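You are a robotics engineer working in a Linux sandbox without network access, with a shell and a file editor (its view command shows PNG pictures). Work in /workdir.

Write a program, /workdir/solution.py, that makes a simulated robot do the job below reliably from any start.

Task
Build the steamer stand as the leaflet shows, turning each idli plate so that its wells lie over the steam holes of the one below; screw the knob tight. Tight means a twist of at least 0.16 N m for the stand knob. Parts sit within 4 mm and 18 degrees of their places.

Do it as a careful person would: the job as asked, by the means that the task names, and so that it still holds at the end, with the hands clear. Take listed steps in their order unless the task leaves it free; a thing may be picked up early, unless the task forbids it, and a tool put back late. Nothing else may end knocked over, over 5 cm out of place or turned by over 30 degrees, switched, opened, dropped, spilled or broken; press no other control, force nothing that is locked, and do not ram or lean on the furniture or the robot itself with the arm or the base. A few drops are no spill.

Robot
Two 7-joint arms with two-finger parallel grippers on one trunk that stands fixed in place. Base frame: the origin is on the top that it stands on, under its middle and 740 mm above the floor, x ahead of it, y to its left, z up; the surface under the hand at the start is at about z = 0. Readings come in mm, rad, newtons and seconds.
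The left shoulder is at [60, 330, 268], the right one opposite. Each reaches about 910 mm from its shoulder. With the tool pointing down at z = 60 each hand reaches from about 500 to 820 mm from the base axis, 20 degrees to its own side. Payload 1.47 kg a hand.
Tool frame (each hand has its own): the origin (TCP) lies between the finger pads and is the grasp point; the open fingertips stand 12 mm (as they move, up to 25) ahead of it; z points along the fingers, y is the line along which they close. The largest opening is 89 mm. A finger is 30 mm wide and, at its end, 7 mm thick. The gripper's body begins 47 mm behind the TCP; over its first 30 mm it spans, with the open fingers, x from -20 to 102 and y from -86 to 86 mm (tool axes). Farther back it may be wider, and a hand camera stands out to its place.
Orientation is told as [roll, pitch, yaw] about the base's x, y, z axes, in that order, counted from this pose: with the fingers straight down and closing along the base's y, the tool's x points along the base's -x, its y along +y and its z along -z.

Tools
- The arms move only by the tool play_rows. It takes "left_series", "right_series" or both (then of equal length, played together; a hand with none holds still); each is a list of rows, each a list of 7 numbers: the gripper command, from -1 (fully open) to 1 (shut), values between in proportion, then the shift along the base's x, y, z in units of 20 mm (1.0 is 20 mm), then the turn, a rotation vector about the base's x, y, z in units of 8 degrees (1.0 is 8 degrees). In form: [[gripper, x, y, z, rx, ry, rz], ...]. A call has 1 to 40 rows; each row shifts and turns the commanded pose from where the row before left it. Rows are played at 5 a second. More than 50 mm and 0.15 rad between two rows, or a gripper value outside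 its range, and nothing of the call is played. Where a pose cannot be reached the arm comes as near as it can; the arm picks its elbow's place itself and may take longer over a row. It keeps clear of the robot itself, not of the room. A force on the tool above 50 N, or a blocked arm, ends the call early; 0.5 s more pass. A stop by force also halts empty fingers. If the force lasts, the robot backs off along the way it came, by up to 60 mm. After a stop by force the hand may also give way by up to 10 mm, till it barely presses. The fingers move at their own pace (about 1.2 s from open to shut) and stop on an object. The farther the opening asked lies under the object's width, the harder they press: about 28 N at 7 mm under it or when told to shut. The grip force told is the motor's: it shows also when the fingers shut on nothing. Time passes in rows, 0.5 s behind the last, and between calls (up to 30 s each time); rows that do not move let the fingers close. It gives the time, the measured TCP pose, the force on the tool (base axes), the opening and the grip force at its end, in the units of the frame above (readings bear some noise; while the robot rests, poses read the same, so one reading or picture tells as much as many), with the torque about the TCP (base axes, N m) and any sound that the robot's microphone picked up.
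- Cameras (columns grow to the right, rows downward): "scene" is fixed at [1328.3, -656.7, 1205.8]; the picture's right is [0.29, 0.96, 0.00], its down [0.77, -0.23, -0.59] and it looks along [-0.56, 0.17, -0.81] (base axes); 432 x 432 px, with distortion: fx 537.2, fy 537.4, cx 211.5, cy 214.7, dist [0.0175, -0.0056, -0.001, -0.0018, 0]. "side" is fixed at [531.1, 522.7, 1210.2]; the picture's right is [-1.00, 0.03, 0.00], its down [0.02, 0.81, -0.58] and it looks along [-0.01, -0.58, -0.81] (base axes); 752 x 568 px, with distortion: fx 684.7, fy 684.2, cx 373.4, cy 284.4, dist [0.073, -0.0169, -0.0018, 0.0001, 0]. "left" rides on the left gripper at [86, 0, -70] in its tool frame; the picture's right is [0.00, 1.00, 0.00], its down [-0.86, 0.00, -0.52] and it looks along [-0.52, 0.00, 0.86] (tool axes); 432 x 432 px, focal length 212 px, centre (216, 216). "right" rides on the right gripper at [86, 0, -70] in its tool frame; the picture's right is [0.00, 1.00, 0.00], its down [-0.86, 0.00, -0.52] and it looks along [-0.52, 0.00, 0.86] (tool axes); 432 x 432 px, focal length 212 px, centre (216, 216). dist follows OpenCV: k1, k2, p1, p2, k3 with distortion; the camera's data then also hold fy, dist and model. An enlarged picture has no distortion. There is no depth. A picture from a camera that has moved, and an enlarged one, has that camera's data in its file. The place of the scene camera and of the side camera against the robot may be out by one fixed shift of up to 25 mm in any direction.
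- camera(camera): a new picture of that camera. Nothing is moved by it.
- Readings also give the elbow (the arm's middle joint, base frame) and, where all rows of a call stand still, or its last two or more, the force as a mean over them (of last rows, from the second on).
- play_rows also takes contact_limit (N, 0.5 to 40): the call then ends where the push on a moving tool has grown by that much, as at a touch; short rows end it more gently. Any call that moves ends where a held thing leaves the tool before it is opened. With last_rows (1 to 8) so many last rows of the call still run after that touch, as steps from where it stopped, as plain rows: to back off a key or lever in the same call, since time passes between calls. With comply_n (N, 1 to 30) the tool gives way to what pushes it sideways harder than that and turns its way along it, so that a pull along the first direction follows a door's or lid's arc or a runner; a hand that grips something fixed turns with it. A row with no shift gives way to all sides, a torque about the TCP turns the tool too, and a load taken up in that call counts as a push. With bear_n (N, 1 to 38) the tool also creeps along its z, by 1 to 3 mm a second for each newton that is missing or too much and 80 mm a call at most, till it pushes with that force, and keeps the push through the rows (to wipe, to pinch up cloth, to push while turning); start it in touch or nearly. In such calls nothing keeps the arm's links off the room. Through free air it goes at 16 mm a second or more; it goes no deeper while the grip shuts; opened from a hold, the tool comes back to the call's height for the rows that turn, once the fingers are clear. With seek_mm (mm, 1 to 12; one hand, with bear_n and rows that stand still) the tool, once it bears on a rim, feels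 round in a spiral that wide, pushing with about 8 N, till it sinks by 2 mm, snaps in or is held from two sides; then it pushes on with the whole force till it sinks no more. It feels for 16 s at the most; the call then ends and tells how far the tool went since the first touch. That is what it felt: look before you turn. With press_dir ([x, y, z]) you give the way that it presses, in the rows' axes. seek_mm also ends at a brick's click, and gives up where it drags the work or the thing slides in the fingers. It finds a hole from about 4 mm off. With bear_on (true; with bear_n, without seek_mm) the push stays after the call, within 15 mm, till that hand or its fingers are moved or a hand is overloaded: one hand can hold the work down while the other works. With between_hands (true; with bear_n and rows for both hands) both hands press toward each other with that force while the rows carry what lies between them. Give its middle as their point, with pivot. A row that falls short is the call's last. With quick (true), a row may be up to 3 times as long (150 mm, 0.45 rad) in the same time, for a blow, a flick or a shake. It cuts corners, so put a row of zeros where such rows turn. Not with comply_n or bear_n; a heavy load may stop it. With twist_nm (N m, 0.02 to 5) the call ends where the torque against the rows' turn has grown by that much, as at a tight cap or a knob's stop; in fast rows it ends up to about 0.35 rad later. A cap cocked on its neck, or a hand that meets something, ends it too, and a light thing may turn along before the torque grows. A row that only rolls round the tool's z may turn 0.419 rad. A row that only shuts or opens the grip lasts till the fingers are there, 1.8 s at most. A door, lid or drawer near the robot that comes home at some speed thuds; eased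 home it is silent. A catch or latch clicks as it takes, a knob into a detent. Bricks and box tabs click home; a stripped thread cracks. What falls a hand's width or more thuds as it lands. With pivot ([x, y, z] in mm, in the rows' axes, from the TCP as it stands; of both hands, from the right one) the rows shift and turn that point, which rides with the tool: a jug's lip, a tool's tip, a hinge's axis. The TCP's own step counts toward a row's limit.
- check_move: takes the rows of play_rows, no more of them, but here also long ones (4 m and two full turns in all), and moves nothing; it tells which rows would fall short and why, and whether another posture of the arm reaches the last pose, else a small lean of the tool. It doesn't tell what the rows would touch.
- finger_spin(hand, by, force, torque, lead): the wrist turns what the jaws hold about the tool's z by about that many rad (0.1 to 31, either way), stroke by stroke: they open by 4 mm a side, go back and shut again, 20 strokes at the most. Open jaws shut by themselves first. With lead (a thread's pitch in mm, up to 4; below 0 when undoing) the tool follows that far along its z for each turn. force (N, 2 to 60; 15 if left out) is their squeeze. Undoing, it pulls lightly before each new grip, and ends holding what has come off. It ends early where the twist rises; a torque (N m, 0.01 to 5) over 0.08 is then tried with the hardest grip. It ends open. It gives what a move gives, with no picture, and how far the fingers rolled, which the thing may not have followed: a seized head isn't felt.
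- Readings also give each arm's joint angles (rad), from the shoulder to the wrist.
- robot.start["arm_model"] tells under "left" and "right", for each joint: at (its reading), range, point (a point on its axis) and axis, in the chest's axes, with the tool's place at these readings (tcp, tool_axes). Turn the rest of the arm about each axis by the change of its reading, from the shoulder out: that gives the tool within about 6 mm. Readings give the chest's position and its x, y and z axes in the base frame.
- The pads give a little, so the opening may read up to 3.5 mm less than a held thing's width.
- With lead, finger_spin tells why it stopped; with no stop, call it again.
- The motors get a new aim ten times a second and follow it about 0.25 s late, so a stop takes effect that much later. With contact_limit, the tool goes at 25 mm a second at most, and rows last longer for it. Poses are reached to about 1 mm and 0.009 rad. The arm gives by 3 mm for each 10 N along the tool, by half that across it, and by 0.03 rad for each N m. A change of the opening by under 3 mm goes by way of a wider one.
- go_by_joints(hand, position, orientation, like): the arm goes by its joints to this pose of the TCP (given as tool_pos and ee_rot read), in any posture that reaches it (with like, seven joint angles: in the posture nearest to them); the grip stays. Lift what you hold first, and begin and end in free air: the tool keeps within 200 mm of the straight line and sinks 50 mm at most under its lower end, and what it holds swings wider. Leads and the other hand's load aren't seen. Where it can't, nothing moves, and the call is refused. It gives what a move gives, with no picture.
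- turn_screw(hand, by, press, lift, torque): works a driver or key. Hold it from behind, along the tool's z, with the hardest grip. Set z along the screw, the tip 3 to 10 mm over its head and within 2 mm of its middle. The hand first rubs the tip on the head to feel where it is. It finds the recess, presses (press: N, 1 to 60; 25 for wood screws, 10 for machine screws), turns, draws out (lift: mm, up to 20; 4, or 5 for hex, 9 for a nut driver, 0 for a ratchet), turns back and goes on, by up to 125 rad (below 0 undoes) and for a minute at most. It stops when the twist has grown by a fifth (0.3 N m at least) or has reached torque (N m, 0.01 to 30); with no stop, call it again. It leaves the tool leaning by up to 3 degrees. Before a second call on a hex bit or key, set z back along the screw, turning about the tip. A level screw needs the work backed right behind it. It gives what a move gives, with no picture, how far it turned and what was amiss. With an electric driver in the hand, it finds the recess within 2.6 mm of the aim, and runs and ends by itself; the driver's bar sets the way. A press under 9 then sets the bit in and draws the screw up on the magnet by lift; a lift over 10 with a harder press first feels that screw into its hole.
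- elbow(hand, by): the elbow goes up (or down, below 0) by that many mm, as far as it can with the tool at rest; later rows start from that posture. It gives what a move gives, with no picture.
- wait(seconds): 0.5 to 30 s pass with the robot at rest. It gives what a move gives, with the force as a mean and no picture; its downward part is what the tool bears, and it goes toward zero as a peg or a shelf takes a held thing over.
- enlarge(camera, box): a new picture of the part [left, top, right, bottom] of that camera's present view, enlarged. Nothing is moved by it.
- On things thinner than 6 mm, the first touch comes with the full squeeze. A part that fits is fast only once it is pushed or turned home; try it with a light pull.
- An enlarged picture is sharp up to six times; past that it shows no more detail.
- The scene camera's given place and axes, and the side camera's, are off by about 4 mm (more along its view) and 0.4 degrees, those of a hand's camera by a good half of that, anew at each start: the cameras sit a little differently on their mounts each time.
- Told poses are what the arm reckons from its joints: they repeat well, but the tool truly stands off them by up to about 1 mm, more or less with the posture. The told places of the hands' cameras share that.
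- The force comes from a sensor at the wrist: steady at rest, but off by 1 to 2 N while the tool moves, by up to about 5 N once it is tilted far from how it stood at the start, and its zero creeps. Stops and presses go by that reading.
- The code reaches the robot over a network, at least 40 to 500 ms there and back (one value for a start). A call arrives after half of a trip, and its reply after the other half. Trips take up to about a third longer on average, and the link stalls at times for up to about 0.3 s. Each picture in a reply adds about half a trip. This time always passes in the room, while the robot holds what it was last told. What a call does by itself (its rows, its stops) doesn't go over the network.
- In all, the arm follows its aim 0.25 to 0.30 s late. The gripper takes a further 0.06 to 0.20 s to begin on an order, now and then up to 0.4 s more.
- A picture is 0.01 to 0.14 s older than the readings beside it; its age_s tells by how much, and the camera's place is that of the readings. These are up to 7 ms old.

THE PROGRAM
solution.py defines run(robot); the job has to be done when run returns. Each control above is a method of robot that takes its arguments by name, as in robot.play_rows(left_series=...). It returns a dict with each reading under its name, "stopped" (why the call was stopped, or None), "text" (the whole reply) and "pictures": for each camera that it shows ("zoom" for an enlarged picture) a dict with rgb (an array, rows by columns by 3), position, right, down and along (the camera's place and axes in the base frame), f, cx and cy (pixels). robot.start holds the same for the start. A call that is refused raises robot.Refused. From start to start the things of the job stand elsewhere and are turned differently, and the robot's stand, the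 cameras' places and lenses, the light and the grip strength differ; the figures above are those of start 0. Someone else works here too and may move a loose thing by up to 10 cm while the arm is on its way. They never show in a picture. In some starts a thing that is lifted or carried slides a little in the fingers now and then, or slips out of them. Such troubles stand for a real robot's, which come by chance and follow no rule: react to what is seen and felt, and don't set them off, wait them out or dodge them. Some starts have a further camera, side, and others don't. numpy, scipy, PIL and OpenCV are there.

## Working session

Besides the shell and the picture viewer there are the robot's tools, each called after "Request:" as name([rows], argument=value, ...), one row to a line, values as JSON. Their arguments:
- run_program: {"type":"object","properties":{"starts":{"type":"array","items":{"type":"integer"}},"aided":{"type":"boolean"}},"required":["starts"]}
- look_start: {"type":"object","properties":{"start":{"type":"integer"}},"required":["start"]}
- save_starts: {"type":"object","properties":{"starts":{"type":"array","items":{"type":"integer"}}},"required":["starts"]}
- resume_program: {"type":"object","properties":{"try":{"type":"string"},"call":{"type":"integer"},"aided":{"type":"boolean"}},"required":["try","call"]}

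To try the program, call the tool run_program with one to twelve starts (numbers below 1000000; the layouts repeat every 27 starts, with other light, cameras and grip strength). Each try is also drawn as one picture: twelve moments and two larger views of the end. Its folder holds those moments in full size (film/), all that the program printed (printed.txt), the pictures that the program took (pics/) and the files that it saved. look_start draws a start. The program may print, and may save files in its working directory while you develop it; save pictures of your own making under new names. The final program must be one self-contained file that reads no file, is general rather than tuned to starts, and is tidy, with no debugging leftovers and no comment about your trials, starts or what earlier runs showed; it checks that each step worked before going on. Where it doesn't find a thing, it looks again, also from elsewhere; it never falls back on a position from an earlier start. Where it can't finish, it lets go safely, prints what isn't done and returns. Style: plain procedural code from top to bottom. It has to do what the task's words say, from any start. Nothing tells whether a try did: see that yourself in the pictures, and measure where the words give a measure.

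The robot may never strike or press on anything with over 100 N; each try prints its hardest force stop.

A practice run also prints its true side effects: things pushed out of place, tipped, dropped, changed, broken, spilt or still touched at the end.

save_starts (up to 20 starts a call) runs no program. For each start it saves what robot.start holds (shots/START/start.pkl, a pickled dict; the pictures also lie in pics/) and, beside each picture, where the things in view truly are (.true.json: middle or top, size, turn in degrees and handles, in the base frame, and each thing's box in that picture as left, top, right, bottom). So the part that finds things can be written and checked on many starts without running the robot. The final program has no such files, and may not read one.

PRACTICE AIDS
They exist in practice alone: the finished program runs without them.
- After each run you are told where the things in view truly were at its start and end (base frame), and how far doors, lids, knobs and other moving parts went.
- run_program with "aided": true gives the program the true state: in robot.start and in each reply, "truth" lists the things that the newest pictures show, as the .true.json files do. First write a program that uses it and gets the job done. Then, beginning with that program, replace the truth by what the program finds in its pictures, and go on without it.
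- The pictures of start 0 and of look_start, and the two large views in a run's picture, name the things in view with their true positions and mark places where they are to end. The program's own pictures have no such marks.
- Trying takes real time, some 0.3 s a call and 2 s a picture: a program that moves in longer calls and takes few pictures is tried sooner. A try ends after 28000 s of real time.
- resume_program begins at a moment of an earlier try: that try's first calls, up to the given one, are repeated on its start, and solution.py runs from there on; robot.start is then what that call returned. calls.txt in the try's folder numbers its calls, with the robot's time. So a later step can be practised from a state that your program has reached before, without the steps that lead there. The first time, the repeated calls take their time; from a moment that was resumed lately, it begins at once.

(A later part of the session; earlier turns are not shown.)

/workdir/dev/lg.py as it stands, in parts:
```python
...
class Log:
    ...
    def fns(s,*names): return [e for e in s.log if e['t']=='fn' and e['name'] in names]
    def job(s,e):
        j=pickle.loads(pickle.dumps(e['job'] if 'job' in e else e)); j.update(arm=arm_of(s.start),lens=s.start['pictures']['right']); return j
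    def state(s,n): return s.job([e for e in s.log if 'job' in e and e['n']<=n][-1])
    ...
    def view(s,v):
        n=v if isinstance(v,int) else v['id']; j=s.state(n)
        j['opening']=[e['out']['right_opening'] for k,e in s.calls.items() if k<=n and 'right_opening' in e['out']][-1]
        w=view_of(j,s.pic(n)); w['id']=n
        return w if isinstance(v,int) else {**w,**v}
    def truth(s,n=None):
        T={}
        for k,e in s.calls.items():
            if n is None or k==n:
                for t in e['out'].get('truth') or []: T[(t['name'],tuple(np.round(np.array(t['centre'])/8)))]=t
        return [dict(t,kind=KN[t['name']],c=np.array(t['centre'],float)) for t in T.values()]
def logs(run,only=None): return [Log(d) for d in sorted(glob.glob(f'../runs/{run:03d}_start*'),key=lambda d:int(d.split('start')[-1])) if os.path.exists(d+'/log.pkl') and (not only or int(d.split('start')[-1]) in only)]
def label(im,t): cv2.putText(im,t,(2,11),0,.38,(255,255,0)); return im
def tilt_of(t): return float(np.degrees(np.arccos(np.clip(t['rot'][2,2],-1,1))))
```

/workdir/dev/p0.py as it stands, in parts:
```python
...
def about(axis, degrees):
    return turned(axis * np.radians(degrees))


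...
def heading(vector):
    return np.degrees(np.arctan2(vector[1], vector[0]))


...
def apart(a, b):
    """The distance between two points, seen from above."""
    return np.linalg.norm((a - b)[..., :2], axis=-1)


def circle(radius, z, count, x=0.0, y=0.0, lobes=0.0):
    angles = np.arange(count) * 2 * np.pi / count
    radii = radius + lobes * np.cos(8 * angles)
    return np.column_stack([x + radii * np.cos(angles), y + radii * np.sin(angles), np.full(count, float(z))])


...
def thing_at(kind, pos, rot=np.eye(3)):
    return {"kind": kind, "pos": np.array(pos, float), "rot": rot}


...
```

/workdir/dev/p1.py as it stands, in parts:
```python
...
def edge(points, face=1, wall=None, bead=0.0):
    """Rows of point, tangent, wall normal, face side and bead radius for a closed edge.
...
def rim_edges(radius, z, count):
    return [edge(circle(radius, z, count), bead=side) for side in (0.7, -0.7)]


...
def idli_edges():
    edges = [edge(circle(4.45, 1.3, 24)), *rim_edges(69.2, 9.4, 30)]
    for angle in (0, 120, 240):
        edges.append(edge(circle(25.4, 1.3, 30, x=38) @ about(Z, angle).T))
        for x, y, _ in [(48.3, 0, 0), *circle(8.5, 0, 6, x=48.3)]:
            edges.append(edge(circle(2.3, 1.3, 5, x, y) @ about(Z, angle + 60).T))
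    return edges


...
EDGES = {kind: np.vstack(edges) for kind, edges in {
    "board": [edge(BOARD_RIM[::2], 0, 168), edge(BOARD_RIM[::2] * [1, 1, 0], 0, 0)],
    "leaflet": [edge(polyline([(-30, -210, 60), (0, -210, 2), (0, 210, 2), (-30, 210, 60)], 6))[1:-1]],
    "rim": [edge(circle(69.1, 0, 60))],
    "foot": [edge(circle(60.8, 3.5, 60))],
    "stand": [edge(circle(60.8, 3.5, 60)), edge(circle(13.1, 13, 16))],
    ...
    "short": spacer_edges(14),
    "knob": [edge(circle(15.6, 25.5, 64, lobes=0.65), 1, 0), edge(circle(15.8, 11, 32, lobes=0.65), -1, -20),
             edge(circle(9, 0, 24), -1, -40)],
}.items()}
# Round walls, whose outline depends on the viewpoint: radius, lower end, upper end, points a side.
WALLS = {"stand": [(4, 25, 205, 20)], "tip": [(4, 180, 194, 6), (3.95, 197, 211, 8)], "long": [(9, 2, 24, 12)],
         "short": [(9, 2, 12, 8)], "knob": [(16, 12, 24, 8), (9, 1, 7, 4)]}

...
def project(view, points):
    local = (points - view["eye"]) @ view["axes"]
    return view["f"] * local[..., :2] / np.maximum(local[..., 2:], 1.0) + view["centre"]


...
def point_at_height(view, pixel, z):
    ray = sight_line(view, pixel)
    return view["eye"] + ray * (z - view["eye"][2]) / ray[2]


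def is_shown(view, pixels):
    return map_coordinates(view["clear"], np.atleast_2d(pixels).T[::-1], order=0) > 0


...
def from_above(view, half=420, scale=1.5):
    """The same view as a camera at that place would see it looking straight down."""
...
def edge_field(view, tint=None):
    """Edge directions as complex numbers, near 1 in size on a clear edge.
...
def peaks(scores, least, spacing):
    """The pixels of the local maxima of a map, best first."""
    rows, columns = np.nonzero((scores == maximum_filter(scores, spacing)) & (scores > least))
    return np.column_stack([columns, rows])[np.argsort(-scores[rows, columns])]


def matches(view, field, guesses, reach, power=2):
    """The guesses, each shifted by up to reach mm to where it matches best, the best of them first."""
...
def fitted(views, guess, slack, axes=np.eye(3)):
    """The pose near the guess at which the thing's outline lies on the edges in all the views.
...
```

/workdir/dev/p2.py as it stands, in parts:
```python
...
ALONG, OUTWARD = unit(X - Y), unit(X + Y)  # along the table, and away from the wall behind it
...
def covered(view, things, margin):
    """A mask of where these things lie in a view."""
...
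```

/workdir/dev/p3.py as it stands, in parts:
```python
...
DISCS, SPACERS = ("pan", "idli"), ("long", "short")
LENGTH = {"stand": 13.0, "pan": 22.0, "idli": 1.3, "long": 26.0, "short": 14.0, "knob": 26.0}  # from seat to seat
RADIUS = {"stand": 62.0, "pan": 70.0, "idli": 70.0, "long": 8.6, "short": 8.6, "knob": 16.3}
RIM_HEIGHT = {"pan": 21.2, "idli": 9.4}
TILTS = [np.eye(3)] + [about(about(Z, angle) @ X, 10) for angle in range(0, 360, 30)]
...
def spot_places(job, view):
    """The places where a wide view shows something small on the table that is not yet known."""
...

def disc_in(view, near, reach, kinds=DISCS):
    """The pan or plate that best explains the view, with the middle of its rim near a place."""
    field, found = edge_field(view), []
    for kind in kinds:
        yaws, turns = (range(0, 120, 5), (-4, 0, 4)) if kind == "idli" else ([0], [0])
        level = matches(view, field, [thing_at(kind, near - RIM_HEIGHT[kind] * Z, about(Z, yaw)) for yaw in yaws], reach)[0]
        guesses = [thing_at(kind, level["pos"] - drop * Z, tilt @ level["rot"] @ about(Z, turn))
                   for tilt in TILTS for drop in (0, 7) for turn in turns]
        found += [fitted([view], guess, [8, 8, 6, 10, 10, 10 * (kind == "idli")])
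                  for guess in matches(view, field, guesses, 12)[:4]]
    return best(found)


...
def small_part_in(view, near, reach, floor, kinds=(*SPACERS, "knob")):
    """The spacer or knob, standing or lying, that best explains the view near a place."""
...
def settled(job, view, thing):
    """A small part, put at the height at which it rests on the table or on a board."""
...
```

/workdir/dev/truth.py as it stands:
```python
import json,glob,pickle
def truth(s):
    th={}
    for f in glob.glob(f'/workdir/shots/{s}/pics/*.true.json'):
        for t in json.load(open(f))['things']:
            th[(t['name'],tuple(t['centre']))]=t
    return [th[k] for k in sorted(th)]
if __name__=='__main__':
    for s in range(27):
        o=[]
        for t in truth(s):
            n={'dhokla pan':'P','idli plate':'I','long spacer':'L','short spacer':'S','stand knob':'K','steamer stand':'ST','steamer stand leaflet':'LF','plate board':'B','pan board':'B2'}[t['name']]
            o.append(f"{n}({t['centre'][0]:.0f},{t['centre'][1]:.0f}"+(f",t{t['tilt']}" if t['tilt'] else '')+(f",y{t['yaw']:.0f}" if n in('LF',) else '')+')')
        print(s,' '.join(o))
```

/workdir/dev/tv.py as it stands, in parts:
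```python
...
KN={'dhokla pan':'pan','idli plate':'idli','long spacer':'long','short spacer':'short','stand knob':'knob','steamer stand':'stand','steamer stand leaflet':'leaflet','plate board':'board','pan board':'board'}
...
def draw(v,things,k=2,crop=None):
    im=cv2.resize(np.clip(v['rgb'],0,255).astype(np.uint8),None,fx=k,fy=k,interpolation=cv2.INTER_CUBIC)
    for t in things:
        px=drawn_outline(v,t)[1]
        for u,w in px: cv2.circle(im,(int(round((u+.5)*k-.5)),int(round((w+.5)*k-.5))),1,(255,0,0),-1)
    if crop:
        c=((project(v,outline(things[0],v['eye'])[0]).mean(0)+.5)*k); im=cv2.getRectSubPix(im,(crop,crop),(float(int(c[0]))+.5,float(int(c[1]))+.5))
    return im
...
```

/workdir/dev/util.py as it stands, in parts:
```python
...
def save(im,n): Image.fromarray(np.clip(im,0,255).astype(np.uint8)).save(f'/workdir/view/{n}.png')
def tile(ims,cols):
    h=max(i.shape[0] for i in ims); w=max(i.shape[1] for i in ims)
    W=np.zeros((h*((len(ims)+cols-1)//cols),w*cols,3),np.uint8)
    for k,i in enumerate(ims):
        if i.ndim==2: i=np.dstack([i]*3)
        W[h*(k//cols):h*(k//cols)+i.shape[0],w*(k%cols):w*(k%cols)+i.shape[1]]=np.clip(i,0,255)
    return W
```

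```bash
cd /workdir/dev && python - <<'EOF'
s=open('p1.py').read()
s=s.replace('''    edges = [edge(circle(4.45, 1.3, 24)), *rim_edges(69.2, 9.4, 30)]''','''    edges = [edge(circle(4.5, 1.3, 24)), *rim_edges(70.2, 9.5, 30)]''')
s=s.replace('circle(25.4, 1.3, 30, x=38)','circle(25.8, 1.3, 30, x=38.55)').replace('[(48.3, 0, 0), *circle(8.5, 0, 6, x=48.3)]','[(49, 0, 0), *circle(8.6, 0, 6, x=49)]').replace('circle(2.3, 1.3','circle(2.35, 1.3')
open('p1.py','w').write(s)
s=open('p3.py').read()
s=s.replace('"stand": 13.0, "pan"','"stand": 14.0, "pan"').replace('"idli": 9.4}','"idli": 9.5}').replace('"idli": 70.0,','"idli": 71.0,')
open('p3.py','w').write(s)
EOF
cat > t13.py <<'EOF'
from lg import *
ims=[]
for L in logs(11,[84,92]):
    for e in L.fns('place'):
        if not e['out']: continue
        j=L.job(e); k=j['held']['kind']; z=sum(LENGTH[t['kind']] for t in j['stack']); v=L.view(e['end']); j2=L.state(e['end']); seat=np.append(j2['stack'][0]['pos'][:2],z)
        if k in DISCS: f=disc_in(v,seat+RIM_HEIGHT[k]*Z,8,[k])
        else: f=fitted([v],matches(v,edge_field(v),[thing_at(k,seat)],6)[0],[2,2,2,0,0,0])
        print(L.name,k,f['pos']-seat,round(f['score'],2),round(tilt_of(f),1),round(heading(f['rot'][:,0])%120))
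        ims.append(label(cv2.resize(draw(v,[f],1),(320,320),interpolation=cv2.INTER_AREA),f'{L.name} {k}'))
save(tile(ims,5),'a')
EOF
python t13.py
```

```text
84 pan [-0.05  1.85  0.06] 0.72 0.6 120
84 short [-6.84 -0.88  0.04] 0.2 0.0 0
84 pan [ 0.44 -0.37 -0.57] 0.63 1.1 0
84 long [0.6  0.44 0.25] 0.76 0.0 0
84 idli [ 0.87 -0.59 -0.62] 0.7 0.3 30
92 pan [0.05 0.37 0.12] 0.72 0.6 0
92 short [-1.53  0.87  0.25] 0.78 0.0 120
92 pan [ 0.5  -0.71  0.12] 0.73 0.5 0
92 long [ 0.99 -0.35  0.33] 0.8 0.0 0
92 idli [ 2.41 -0.11  6.83] 0.55 2.6 16
```

View /workdir/view/a.png

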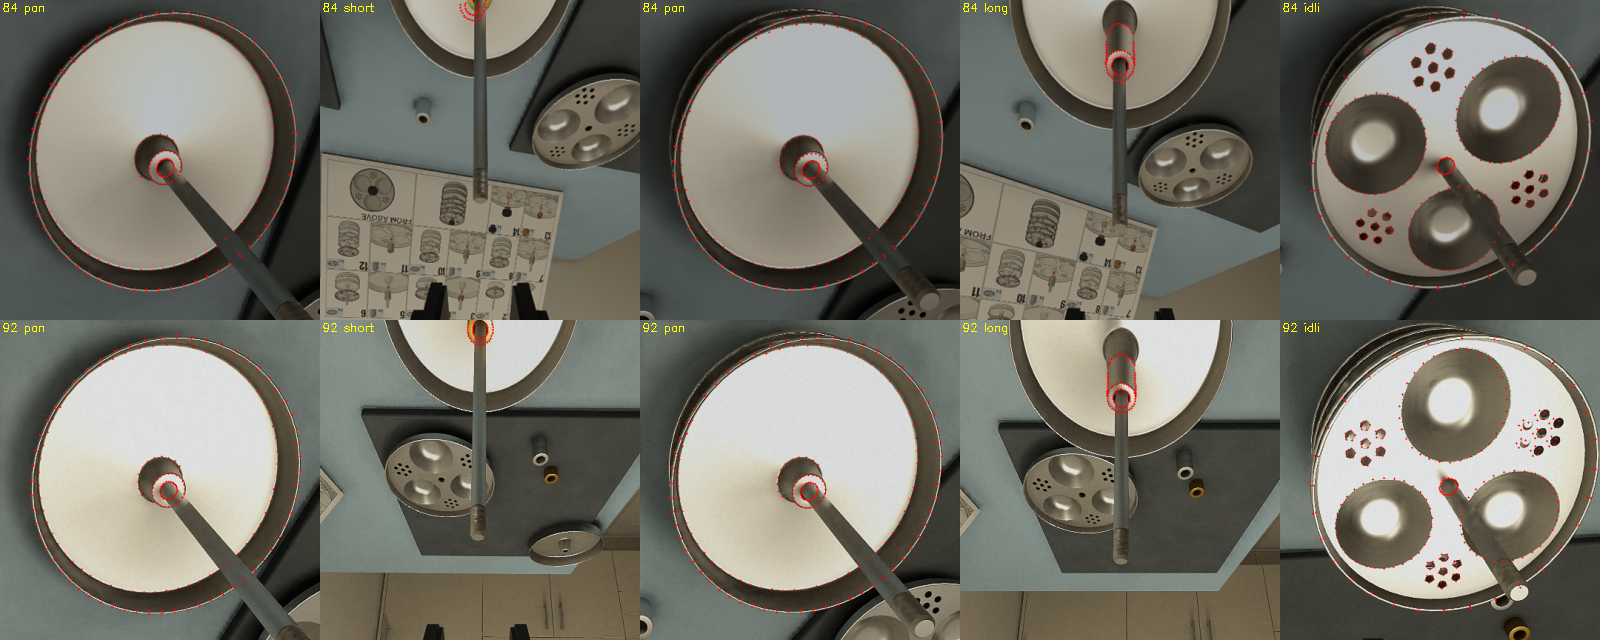

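```bash
cd /workdir/dev && cat > t14.py <<'EOF'
from lg import *
ims=[]
for L in logs(11):
    for e in L.fns('find_parts'):
        print(L.name,''.join((d['out']['kind'][0].upper() if d['out']['score']>.5 else str(int(d['out']['score']*10))) for d in L.fns('small_part_in') if e['n']<d['n']<=e['end']),end=' | ')
    print()
for L in logs(9,[61,56,58,59,60]):
    T=[t for t in L.truth() if t['kind']=='knob']
    for d in L.fns('small_part_in'):
        if any(apart(t['c'],np.array(d['args'][1]))<20 for t in T):
            v=L.view(d['args'][0]); f=small_part_in(v,d['args'][1],14,6,['knob']); print(L.name,f['score'],tilt_of(f)); v['rgb']=255*(v['rgb']/255)**.55
            ims+= [draw(v,[f],1.5,320)]
            if tilt_of(f)>45: g=dict(v,clear=v['clear']*0); ims+=[draw(g,[f],1.5,320)]
save(tile(ims[:10],5),'a')
EOF
python t14.py
```

```text
81 2K1S3343S33LL33LL2222211 | 81 222223221222221324331222 | 81 3312322332221122212231132122 | 81 2K3S24233223L3LLL222322231 | 81 222223132122212132122 | 81 31233232323113321111213 | 81 2K1S234332223LL424L231221231 | 81 12221322212222113212 | 81 322332L3233212132311212222 | 81 2K2S33324223LLLL322223 | 81 22223213213221321212 | 81 3123322233121133111112 | 
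84 2233S24223L3L4L2123 | 84 22K2332223231121213211122212 | 84 3L222S3332231223221212222 | 84 23242232LL3223212322332 | 84 22K22322322322111221212 | 84 L2222S112312 | 
92 K3333L3LS3L3S23322322 | 92 232L33232123322222232323221322 | 92 33331322223232222331221221232 | 92 K3L3SL343234422321 | 92 2L3233232242222232232411233323 | 92 2222212233311314242122232 | 92 4423332323223322212312 | 92 42444422333432333211222233 | 92 434443432132433333333332221 | 92 433324323323322334232242333330 | 92 3344332423232313232422222 | 
56 0.7150194590227703 1.7075472925031877e-06
58 0.6221552449229586 0.0
59 0.7443004889134618 8.537736462515939e-07
60 0.5532996647749827 0.0
61 0.4649762000945147 89.9999999996561
```

View /workdir/view/a.png

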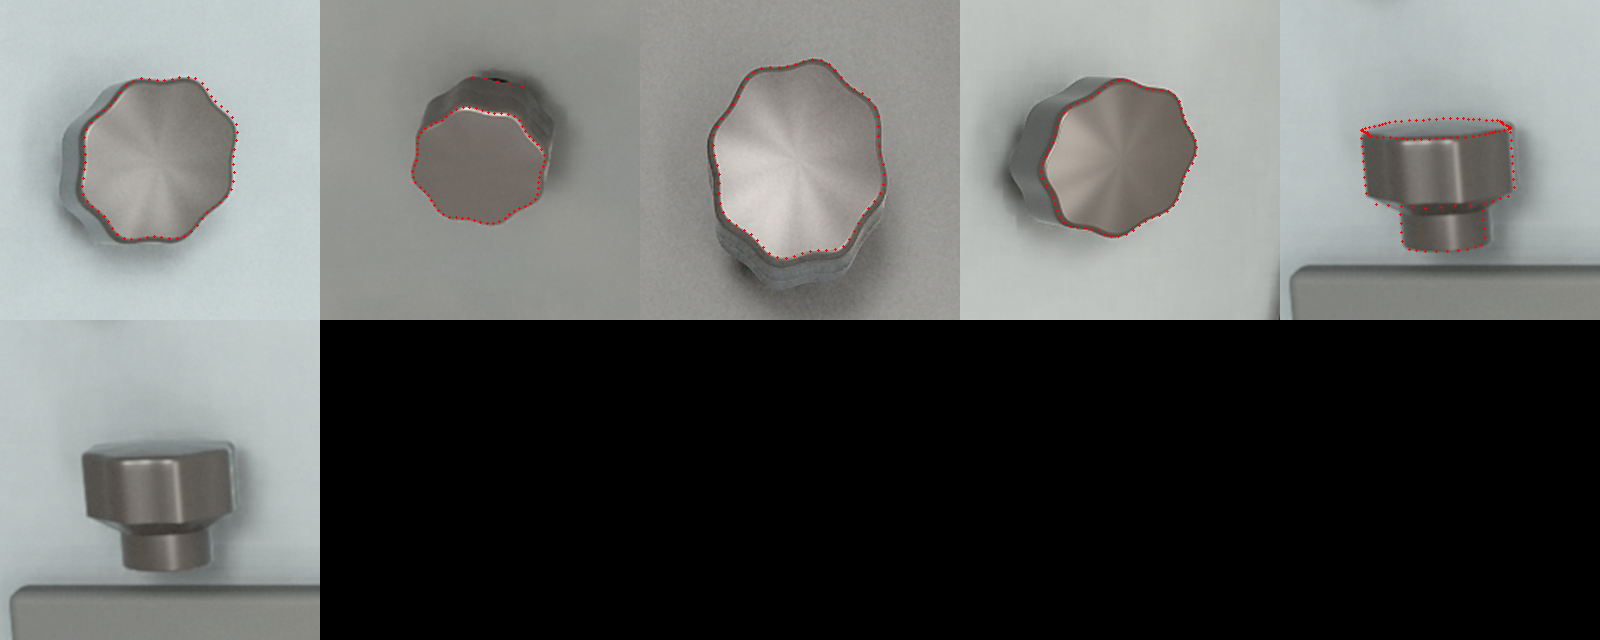

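```bash
cd /workdir/dev && cat > t15.py <<'EOF'
from lg import *
from truth import truth
def spot2(job,view,rank=1,R=16,s1=1.0,s2=2.5):
    level = from_above(view)
    shade=np.log(cv2.GaussianBlur(level["rgb"], (0, 0), s1) + 15)
    gaps=[np.linalg.norm(shade-np.roll(shade,np.rint(p[:2]).astype(int),(0,1)),axis=2) for p in circle(R,0,16)]
    contrast=np.sort(gaps,0)[rank]
    ground = np.float32(cv2.medianBlur(np.uint8(level["rgb"]), 41))
    unknown = ~covered(level, job["leaflets"] + job["stack"] + job["loose"], 2) & (level["clear"] > 0)
    contrast = cv2.GaussianBlur(contrast * unknown, (0, 0), s2)
    table = maximum_filter(ground[..., 1:].mean(2) > ground[..., 0], 25) | covered(level, job["boards"], 8)
    return [np.append(point_at_height(level, pixel, 22),contrast[pixel[1],pixel[0]]) for pixel in peaks(contrast, 0.03, 13) if table[pixel[1], pixel[0]]]
data=[]
for L in logs(9)+logs(11):
    T=[t for t in L.truth() if t['kind'] in('long','short','knob')]
    for e in L.fns('find_parts')[:3]:
        v=L.view(e['args'][1]); j=L.job(e); T=[t for t in L.truth(v['id'])]
        j['loose']=[thing_at(t['kind'],t['c']-(11*Z if t['kind']=='pan' else 0)) for t in T if t['kind'] in DISCS]
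        ok=lambda p:abs((p-v['eye'])@ALONG)<e['args'][2] and 110<apart(p,j['shoulder'])<990 and (p-j['shoulder'])@OUTWARD>-60 and is_shown(v,project(v,p))[0]
        T=[t for t in T if t['kind'] in('long','short','knob') and ok(t['c'])]
        for name,f in (('old',lambda:[np.append(p,0) for p in spot_places(j,v)]),('r0',lambda:spot2(j,v,0)),('r1',lambda:spot2(j,v,1)),('r2',lambda:spot2(j,v,2)),('r1R20',lambda:spot2(j,v,1,20)),('r1s',lambda:spot2(j,v,1,16,1,3.5))):
            P=[p for p in f() if ok(p[:3])]; tr=[min([apart(p[:3],t['c']) for t in T]+[99])<22 for p in P]
            for t in T:
                i=[k for k,p in enumerate(P) if apart(p[:3],t['c'])<18]
                data.append((name,i[0]-sum(tr[:i[0]]) if i else 99,round(float(P[i[0]][3]),2) if i else 0,L.name,t['kind']))
for n in ('old','r0','r1','r2','r1R20','r1s'):
    d=sorted([x[1:] for x in data if x[0]==n],reverse=True); print(n,len(d),[x[0] for x in d[:14]],d[:2],sorted(x[1] for x in d)[:6])
EOF
python t15.py
cat > t16.py <<'EOF'
from lg import *
items=[]
for L in logs(9)+logs(11):
    T=[t for t in L.truth() if t['kind']=='knob']
    for d in L.fns('small_part_in'):
        if any(apart(t['c'],np.array(d['args'][1]))<20 for t in T):
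            v=L.view(d['args'][0]); f=settled(L.state(d['n']),v,small_part_in(v,d['args'][1],14,6,['knob']))
            if tilt_of(f)>45: f['rot']=f['rot']@about(Z,22.5)
            items.append((v,f)); break
def ev(p):
    EDGES['knob']=np.vstack([edge(circle(p[0],p[1],48,lobes=p[2]),1,0),edge(circle(p[3],p[4],48,lobes=p[5]),-1,p[9]),edge(circle(p[6],0,32),-1,-40)]); WALLS['knob']=[(p[7],12,23,10),(p[8],1,7,6)]
    s=np.array([fitted([v],f,[3,3,.3,0,0,8])['score'] for v,f in items]); w=np.array([5 if tilt_of(f)>45 else 1 for v,f in items]); return s@w/w.sum(),s
p=np.array([15.6,25.5,.65,15.8,11,.65,9,16,9,-10]); st=[.2,.4,.1,.2,.5,.1,.2,.3,.2,10]; b=ev(p)[0]
for it in range(5):
    for i in range(10):
        for sg in(1,-1):
            q=p.copy(); q[i]+=sg*st[i]; c=ev(q)[0]
            if c>b: p,b=q,c; break
print(p,ev(p),[round(tilt_of(f)) for v,f in items])
save(tile([draw(dict(v,rgb=255*(v['rgb']/255)**.55),[fitted([v],f,[3,3,.3,0,0,8])],1.2,256) for v,f in items[:12]],6),'a')
EOF
python t16.py
```

```text
Traceback (most recent call last):
  File "/workdir/dev/t15.py", line 15, in <module>
    T=[t for t in L.truth() if t['kind'] in('long','short','knob')]
                  ~~~~~~~^^
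  File "/workdir/dev/lg.py", line 24, in truth
    return [dict(t,kind=KN[t['name']],c=np.array(t['centre'],float)) for t in T.values()]
                        ~~^^^^^^^^^^^
KeyError: 'short divider'
Traceback (most recent call last):
  File "/workdir/dev/t16.py", line 4, in <module>
    T=[t for t in L.truth() if t['kind']=='knob']
                  ~~~~~~~^^
  File "/workdir/dev/lg.py", line 24, in truth
    return [dict(t,kind=KN[t['name']],c=np.array(t['centre'],float)) for t in T.values()]
                        ~~^^^^^^^^^^^
KeyError: 'short divider'
```

```bash
cd /workdir/dev && python - <<'EOF'
from lg import *
seen={}
for L in logs(9)+logs(11):
    for k,e in L.calls.items():
        for t in e['out'].get('truth') or []:
            if t['name'] not in KN: seen.setdefault((L.name,t['name']),(k,t))
for k,v in seen.items(): print(k,v)
EOF
```

```text
('92', 'short divider') (165, {'name': 'short divider', 'centre': [713.0, -560.0, -330.0], 'size': [123.0, 4.0, 26.0], 'yaw': 135.0, 'tilt': 0, 'foot_top_z': [-343.0, -317.0]})
('92', 'mould lid') (230, {'name': 'mould lid', 'centre': [136.0, -16.0, -333.0], 'size': [50.0, 50.0, 20.0], 'yaw': 135.0, 'tilt': 0, 'foot_top_z': [-343.0, -323.0]})
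('92', 'glazed cover') (252, {'name': 'glazed cover', 'centre': [514.0, -429.0, -313.0], 'size': [208.0, 144.0, 59.0], 'yaw': 135.0, 'tilt': 0, 'foot_top_z': [-343.0, -284.0]})
```

```bash
cd /workdir/dev && sed -i "s/for t in T.values()\]/for t in T.values() if t['name'] in KN]/" lg.py && (python t15.py > /tmp/a.txt 2>&1 & python t16.py; wait; cat /tmp/a.txt)
```

```text
[ 15.6   25.5    0.65  16.6   11.5    0.85   9.4   16.     9.6  -30.  ] (np.float64(0.70313688105717), array([0.81, 0.82, 0.7 , 0.72, 0.64, 0.78, 0.79, 0.83, 0.78, 0.81, 0.71, 0.76, 0.66, 0.19, 0.81])) [0, 0, 0, 0, 90, 0, 0, 0, 0, 0, 0, 0, 0, 0, 0]
old 169 [99, 99, 99, np.int64(11), np.int64(11), np.int64(11), np.int64(11), np.int64(10), np.int64(10), np.int64(10), np.int64(10), np.int64(10), np.int64(9), np.int64(9)] [(99, 0, '81', 'short'), (99, 0, '62', 'long')] [0, 0, 0, 0.0, 0.0, 0.0]
r0 169 [99, 99, np.int64(4), np.int64(3), np.int64(2), np.int64(2), np.int64(2), np.int64(2), np.int64(2), np.int64(1), np.int64(1), 1, np.int64(1), np.int64(1)] [(99, 0, '81', 'short'), (99, 0, '56', 'knob')] [0, 0, 0.14, 0.15, 0.15, 0.15]
r1 169 [99, 99, np.int64(8), np.int64(4), np.int64(4), np.int64(4), np.int64(3), np.int64(3), np.int64(3), np.int64(2), np.int64(2), 2, np.int64(2), np.int64(2)] [(99, 0, '81', 'short'), (99, 0, '58', 'long')] [0, 0, 0.16, 0.18, 0.18, 0.18]
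r2 169 [99, np.int64(13), np.int64(11), np.int64(7), np.int64(6), np.int64(5), np.int64(5), np.int64(5), np.int64(4), np.int64(4), np.int64(3), np.int64(3), np.int64(3), np.int64(3)] [(99, 0, '81', 'short'), (np.int64(13), 0.21, '58', 'long')] [0, 0.19, 0.19, 0.21, 0.22, 0.22]
r1R20 169 [99, np.int64(7), np.int64(7), np.int64(6), np.int64(5), np.int64(5), np.int64(5), np.int64(5), np.int64(4), np.int64(3), np.int64(3), np.int64(3), np.int64(2), np.int64(2)] [(99, 0, '59', 'long'), (np.int64(7), 0.2, '58', 'long')] [0, 0.16, 0.18, 0.19, 0.19, 0.19]
r1s 169 [99, 99, 99, np.int64(4), np.int64(4), np.int64(3), np.int64(3), np.int64(3), np.int64(3), np.int64(2), 2, np.int64(2), np.int64(2), np.int64(2)] [(99, 0, '81', 'short'), (99, 0, '64', 'long')] [0, 0, 0, 0.14, 0.16, 0.17]
```

```bash
cd /workdir/dev && python - <<'EOF'
s=open('p1.py').read()
a=s.index('    "knob": [edge(circle(15.6'); b=s.index('}.items()}')
s=s[:a]+'''    "knob": [edge(circle(15.6, 25.5, 48, lobes=0.65), 1, 0), edge(circle(16.6, 11.5, 48, lobes=0.85), -1, -30),
             edge(circle(9.4, 0, 32), -1, -40)],
'''+s[b:]
s=s.replace('"knob": [(16, 12, 24, 8), (9, 1, 7, 4)]','"knob": [(16, 12, 23, 10), (9.5, 1, 7, 6)]')
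open('p1.py','w').write(s)
s=open('p3.py').read()
a=s.index('    ground = np.float32(cv2.medianBlur'); b=s.index('def disc_in')
s=s[:a]+'''    shade = np.log(cv2.GaussianBlur(level["rgb"], (0, 0), 1) + 15)
    contrast = np.min([np.linalg.norm(shade - np.roll(shade, (round(u), round(v)), (0, 1)), axis=2)
                       for u, v, _ in circle(16, 0, 16)], 0)
    unknown = ~covered(level, job["leaflets"] + job["stack"] + job["loose"], 2) & (level["clear"] > 0)
    contrast = cv2.GaussianBlur(contrast * unknown, (0, 0), 2.5)
    ground = cv2.medianBlur(np.uint8(level["rgb"]), 41)
    table = maximum_filter(ground[..., 1:].mean(2) > ground[..., 0], 25) | covered(level, job["boards"], 8)
    return [point_at_height(level, pixel, 22) for pixel in peaks(contrast, 0.09, 13) if table[pixel[1], pixel[0]]]


'''+s[b:]
open('p3.py','w').write(s)
from lg import *
L=logs(11,[81])[0]; e=L.fns('find_parts')[8]; ims=[]
for d in L.fns('small_part_in','disc_in'):
    if e['n']<d['n']<=e['end'] and (d['out']['score']>.45 or d['name']=='disc_in'): print(d['out']['kind'],d['out']['pos'],d['out']['score']); ims.append(draw(L.view(d['args'][0]),[d['out']],1))
save(tile(ims,4),'a')
EOF
```

```text
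pan [ 882.39 -594.64   10.62] 0.8548584819583475
idli [ 553.97 -565.97   25.58] 0.6457677764514009
long [ 638.61 -334.7     5.38] 0.7472653017045459
```

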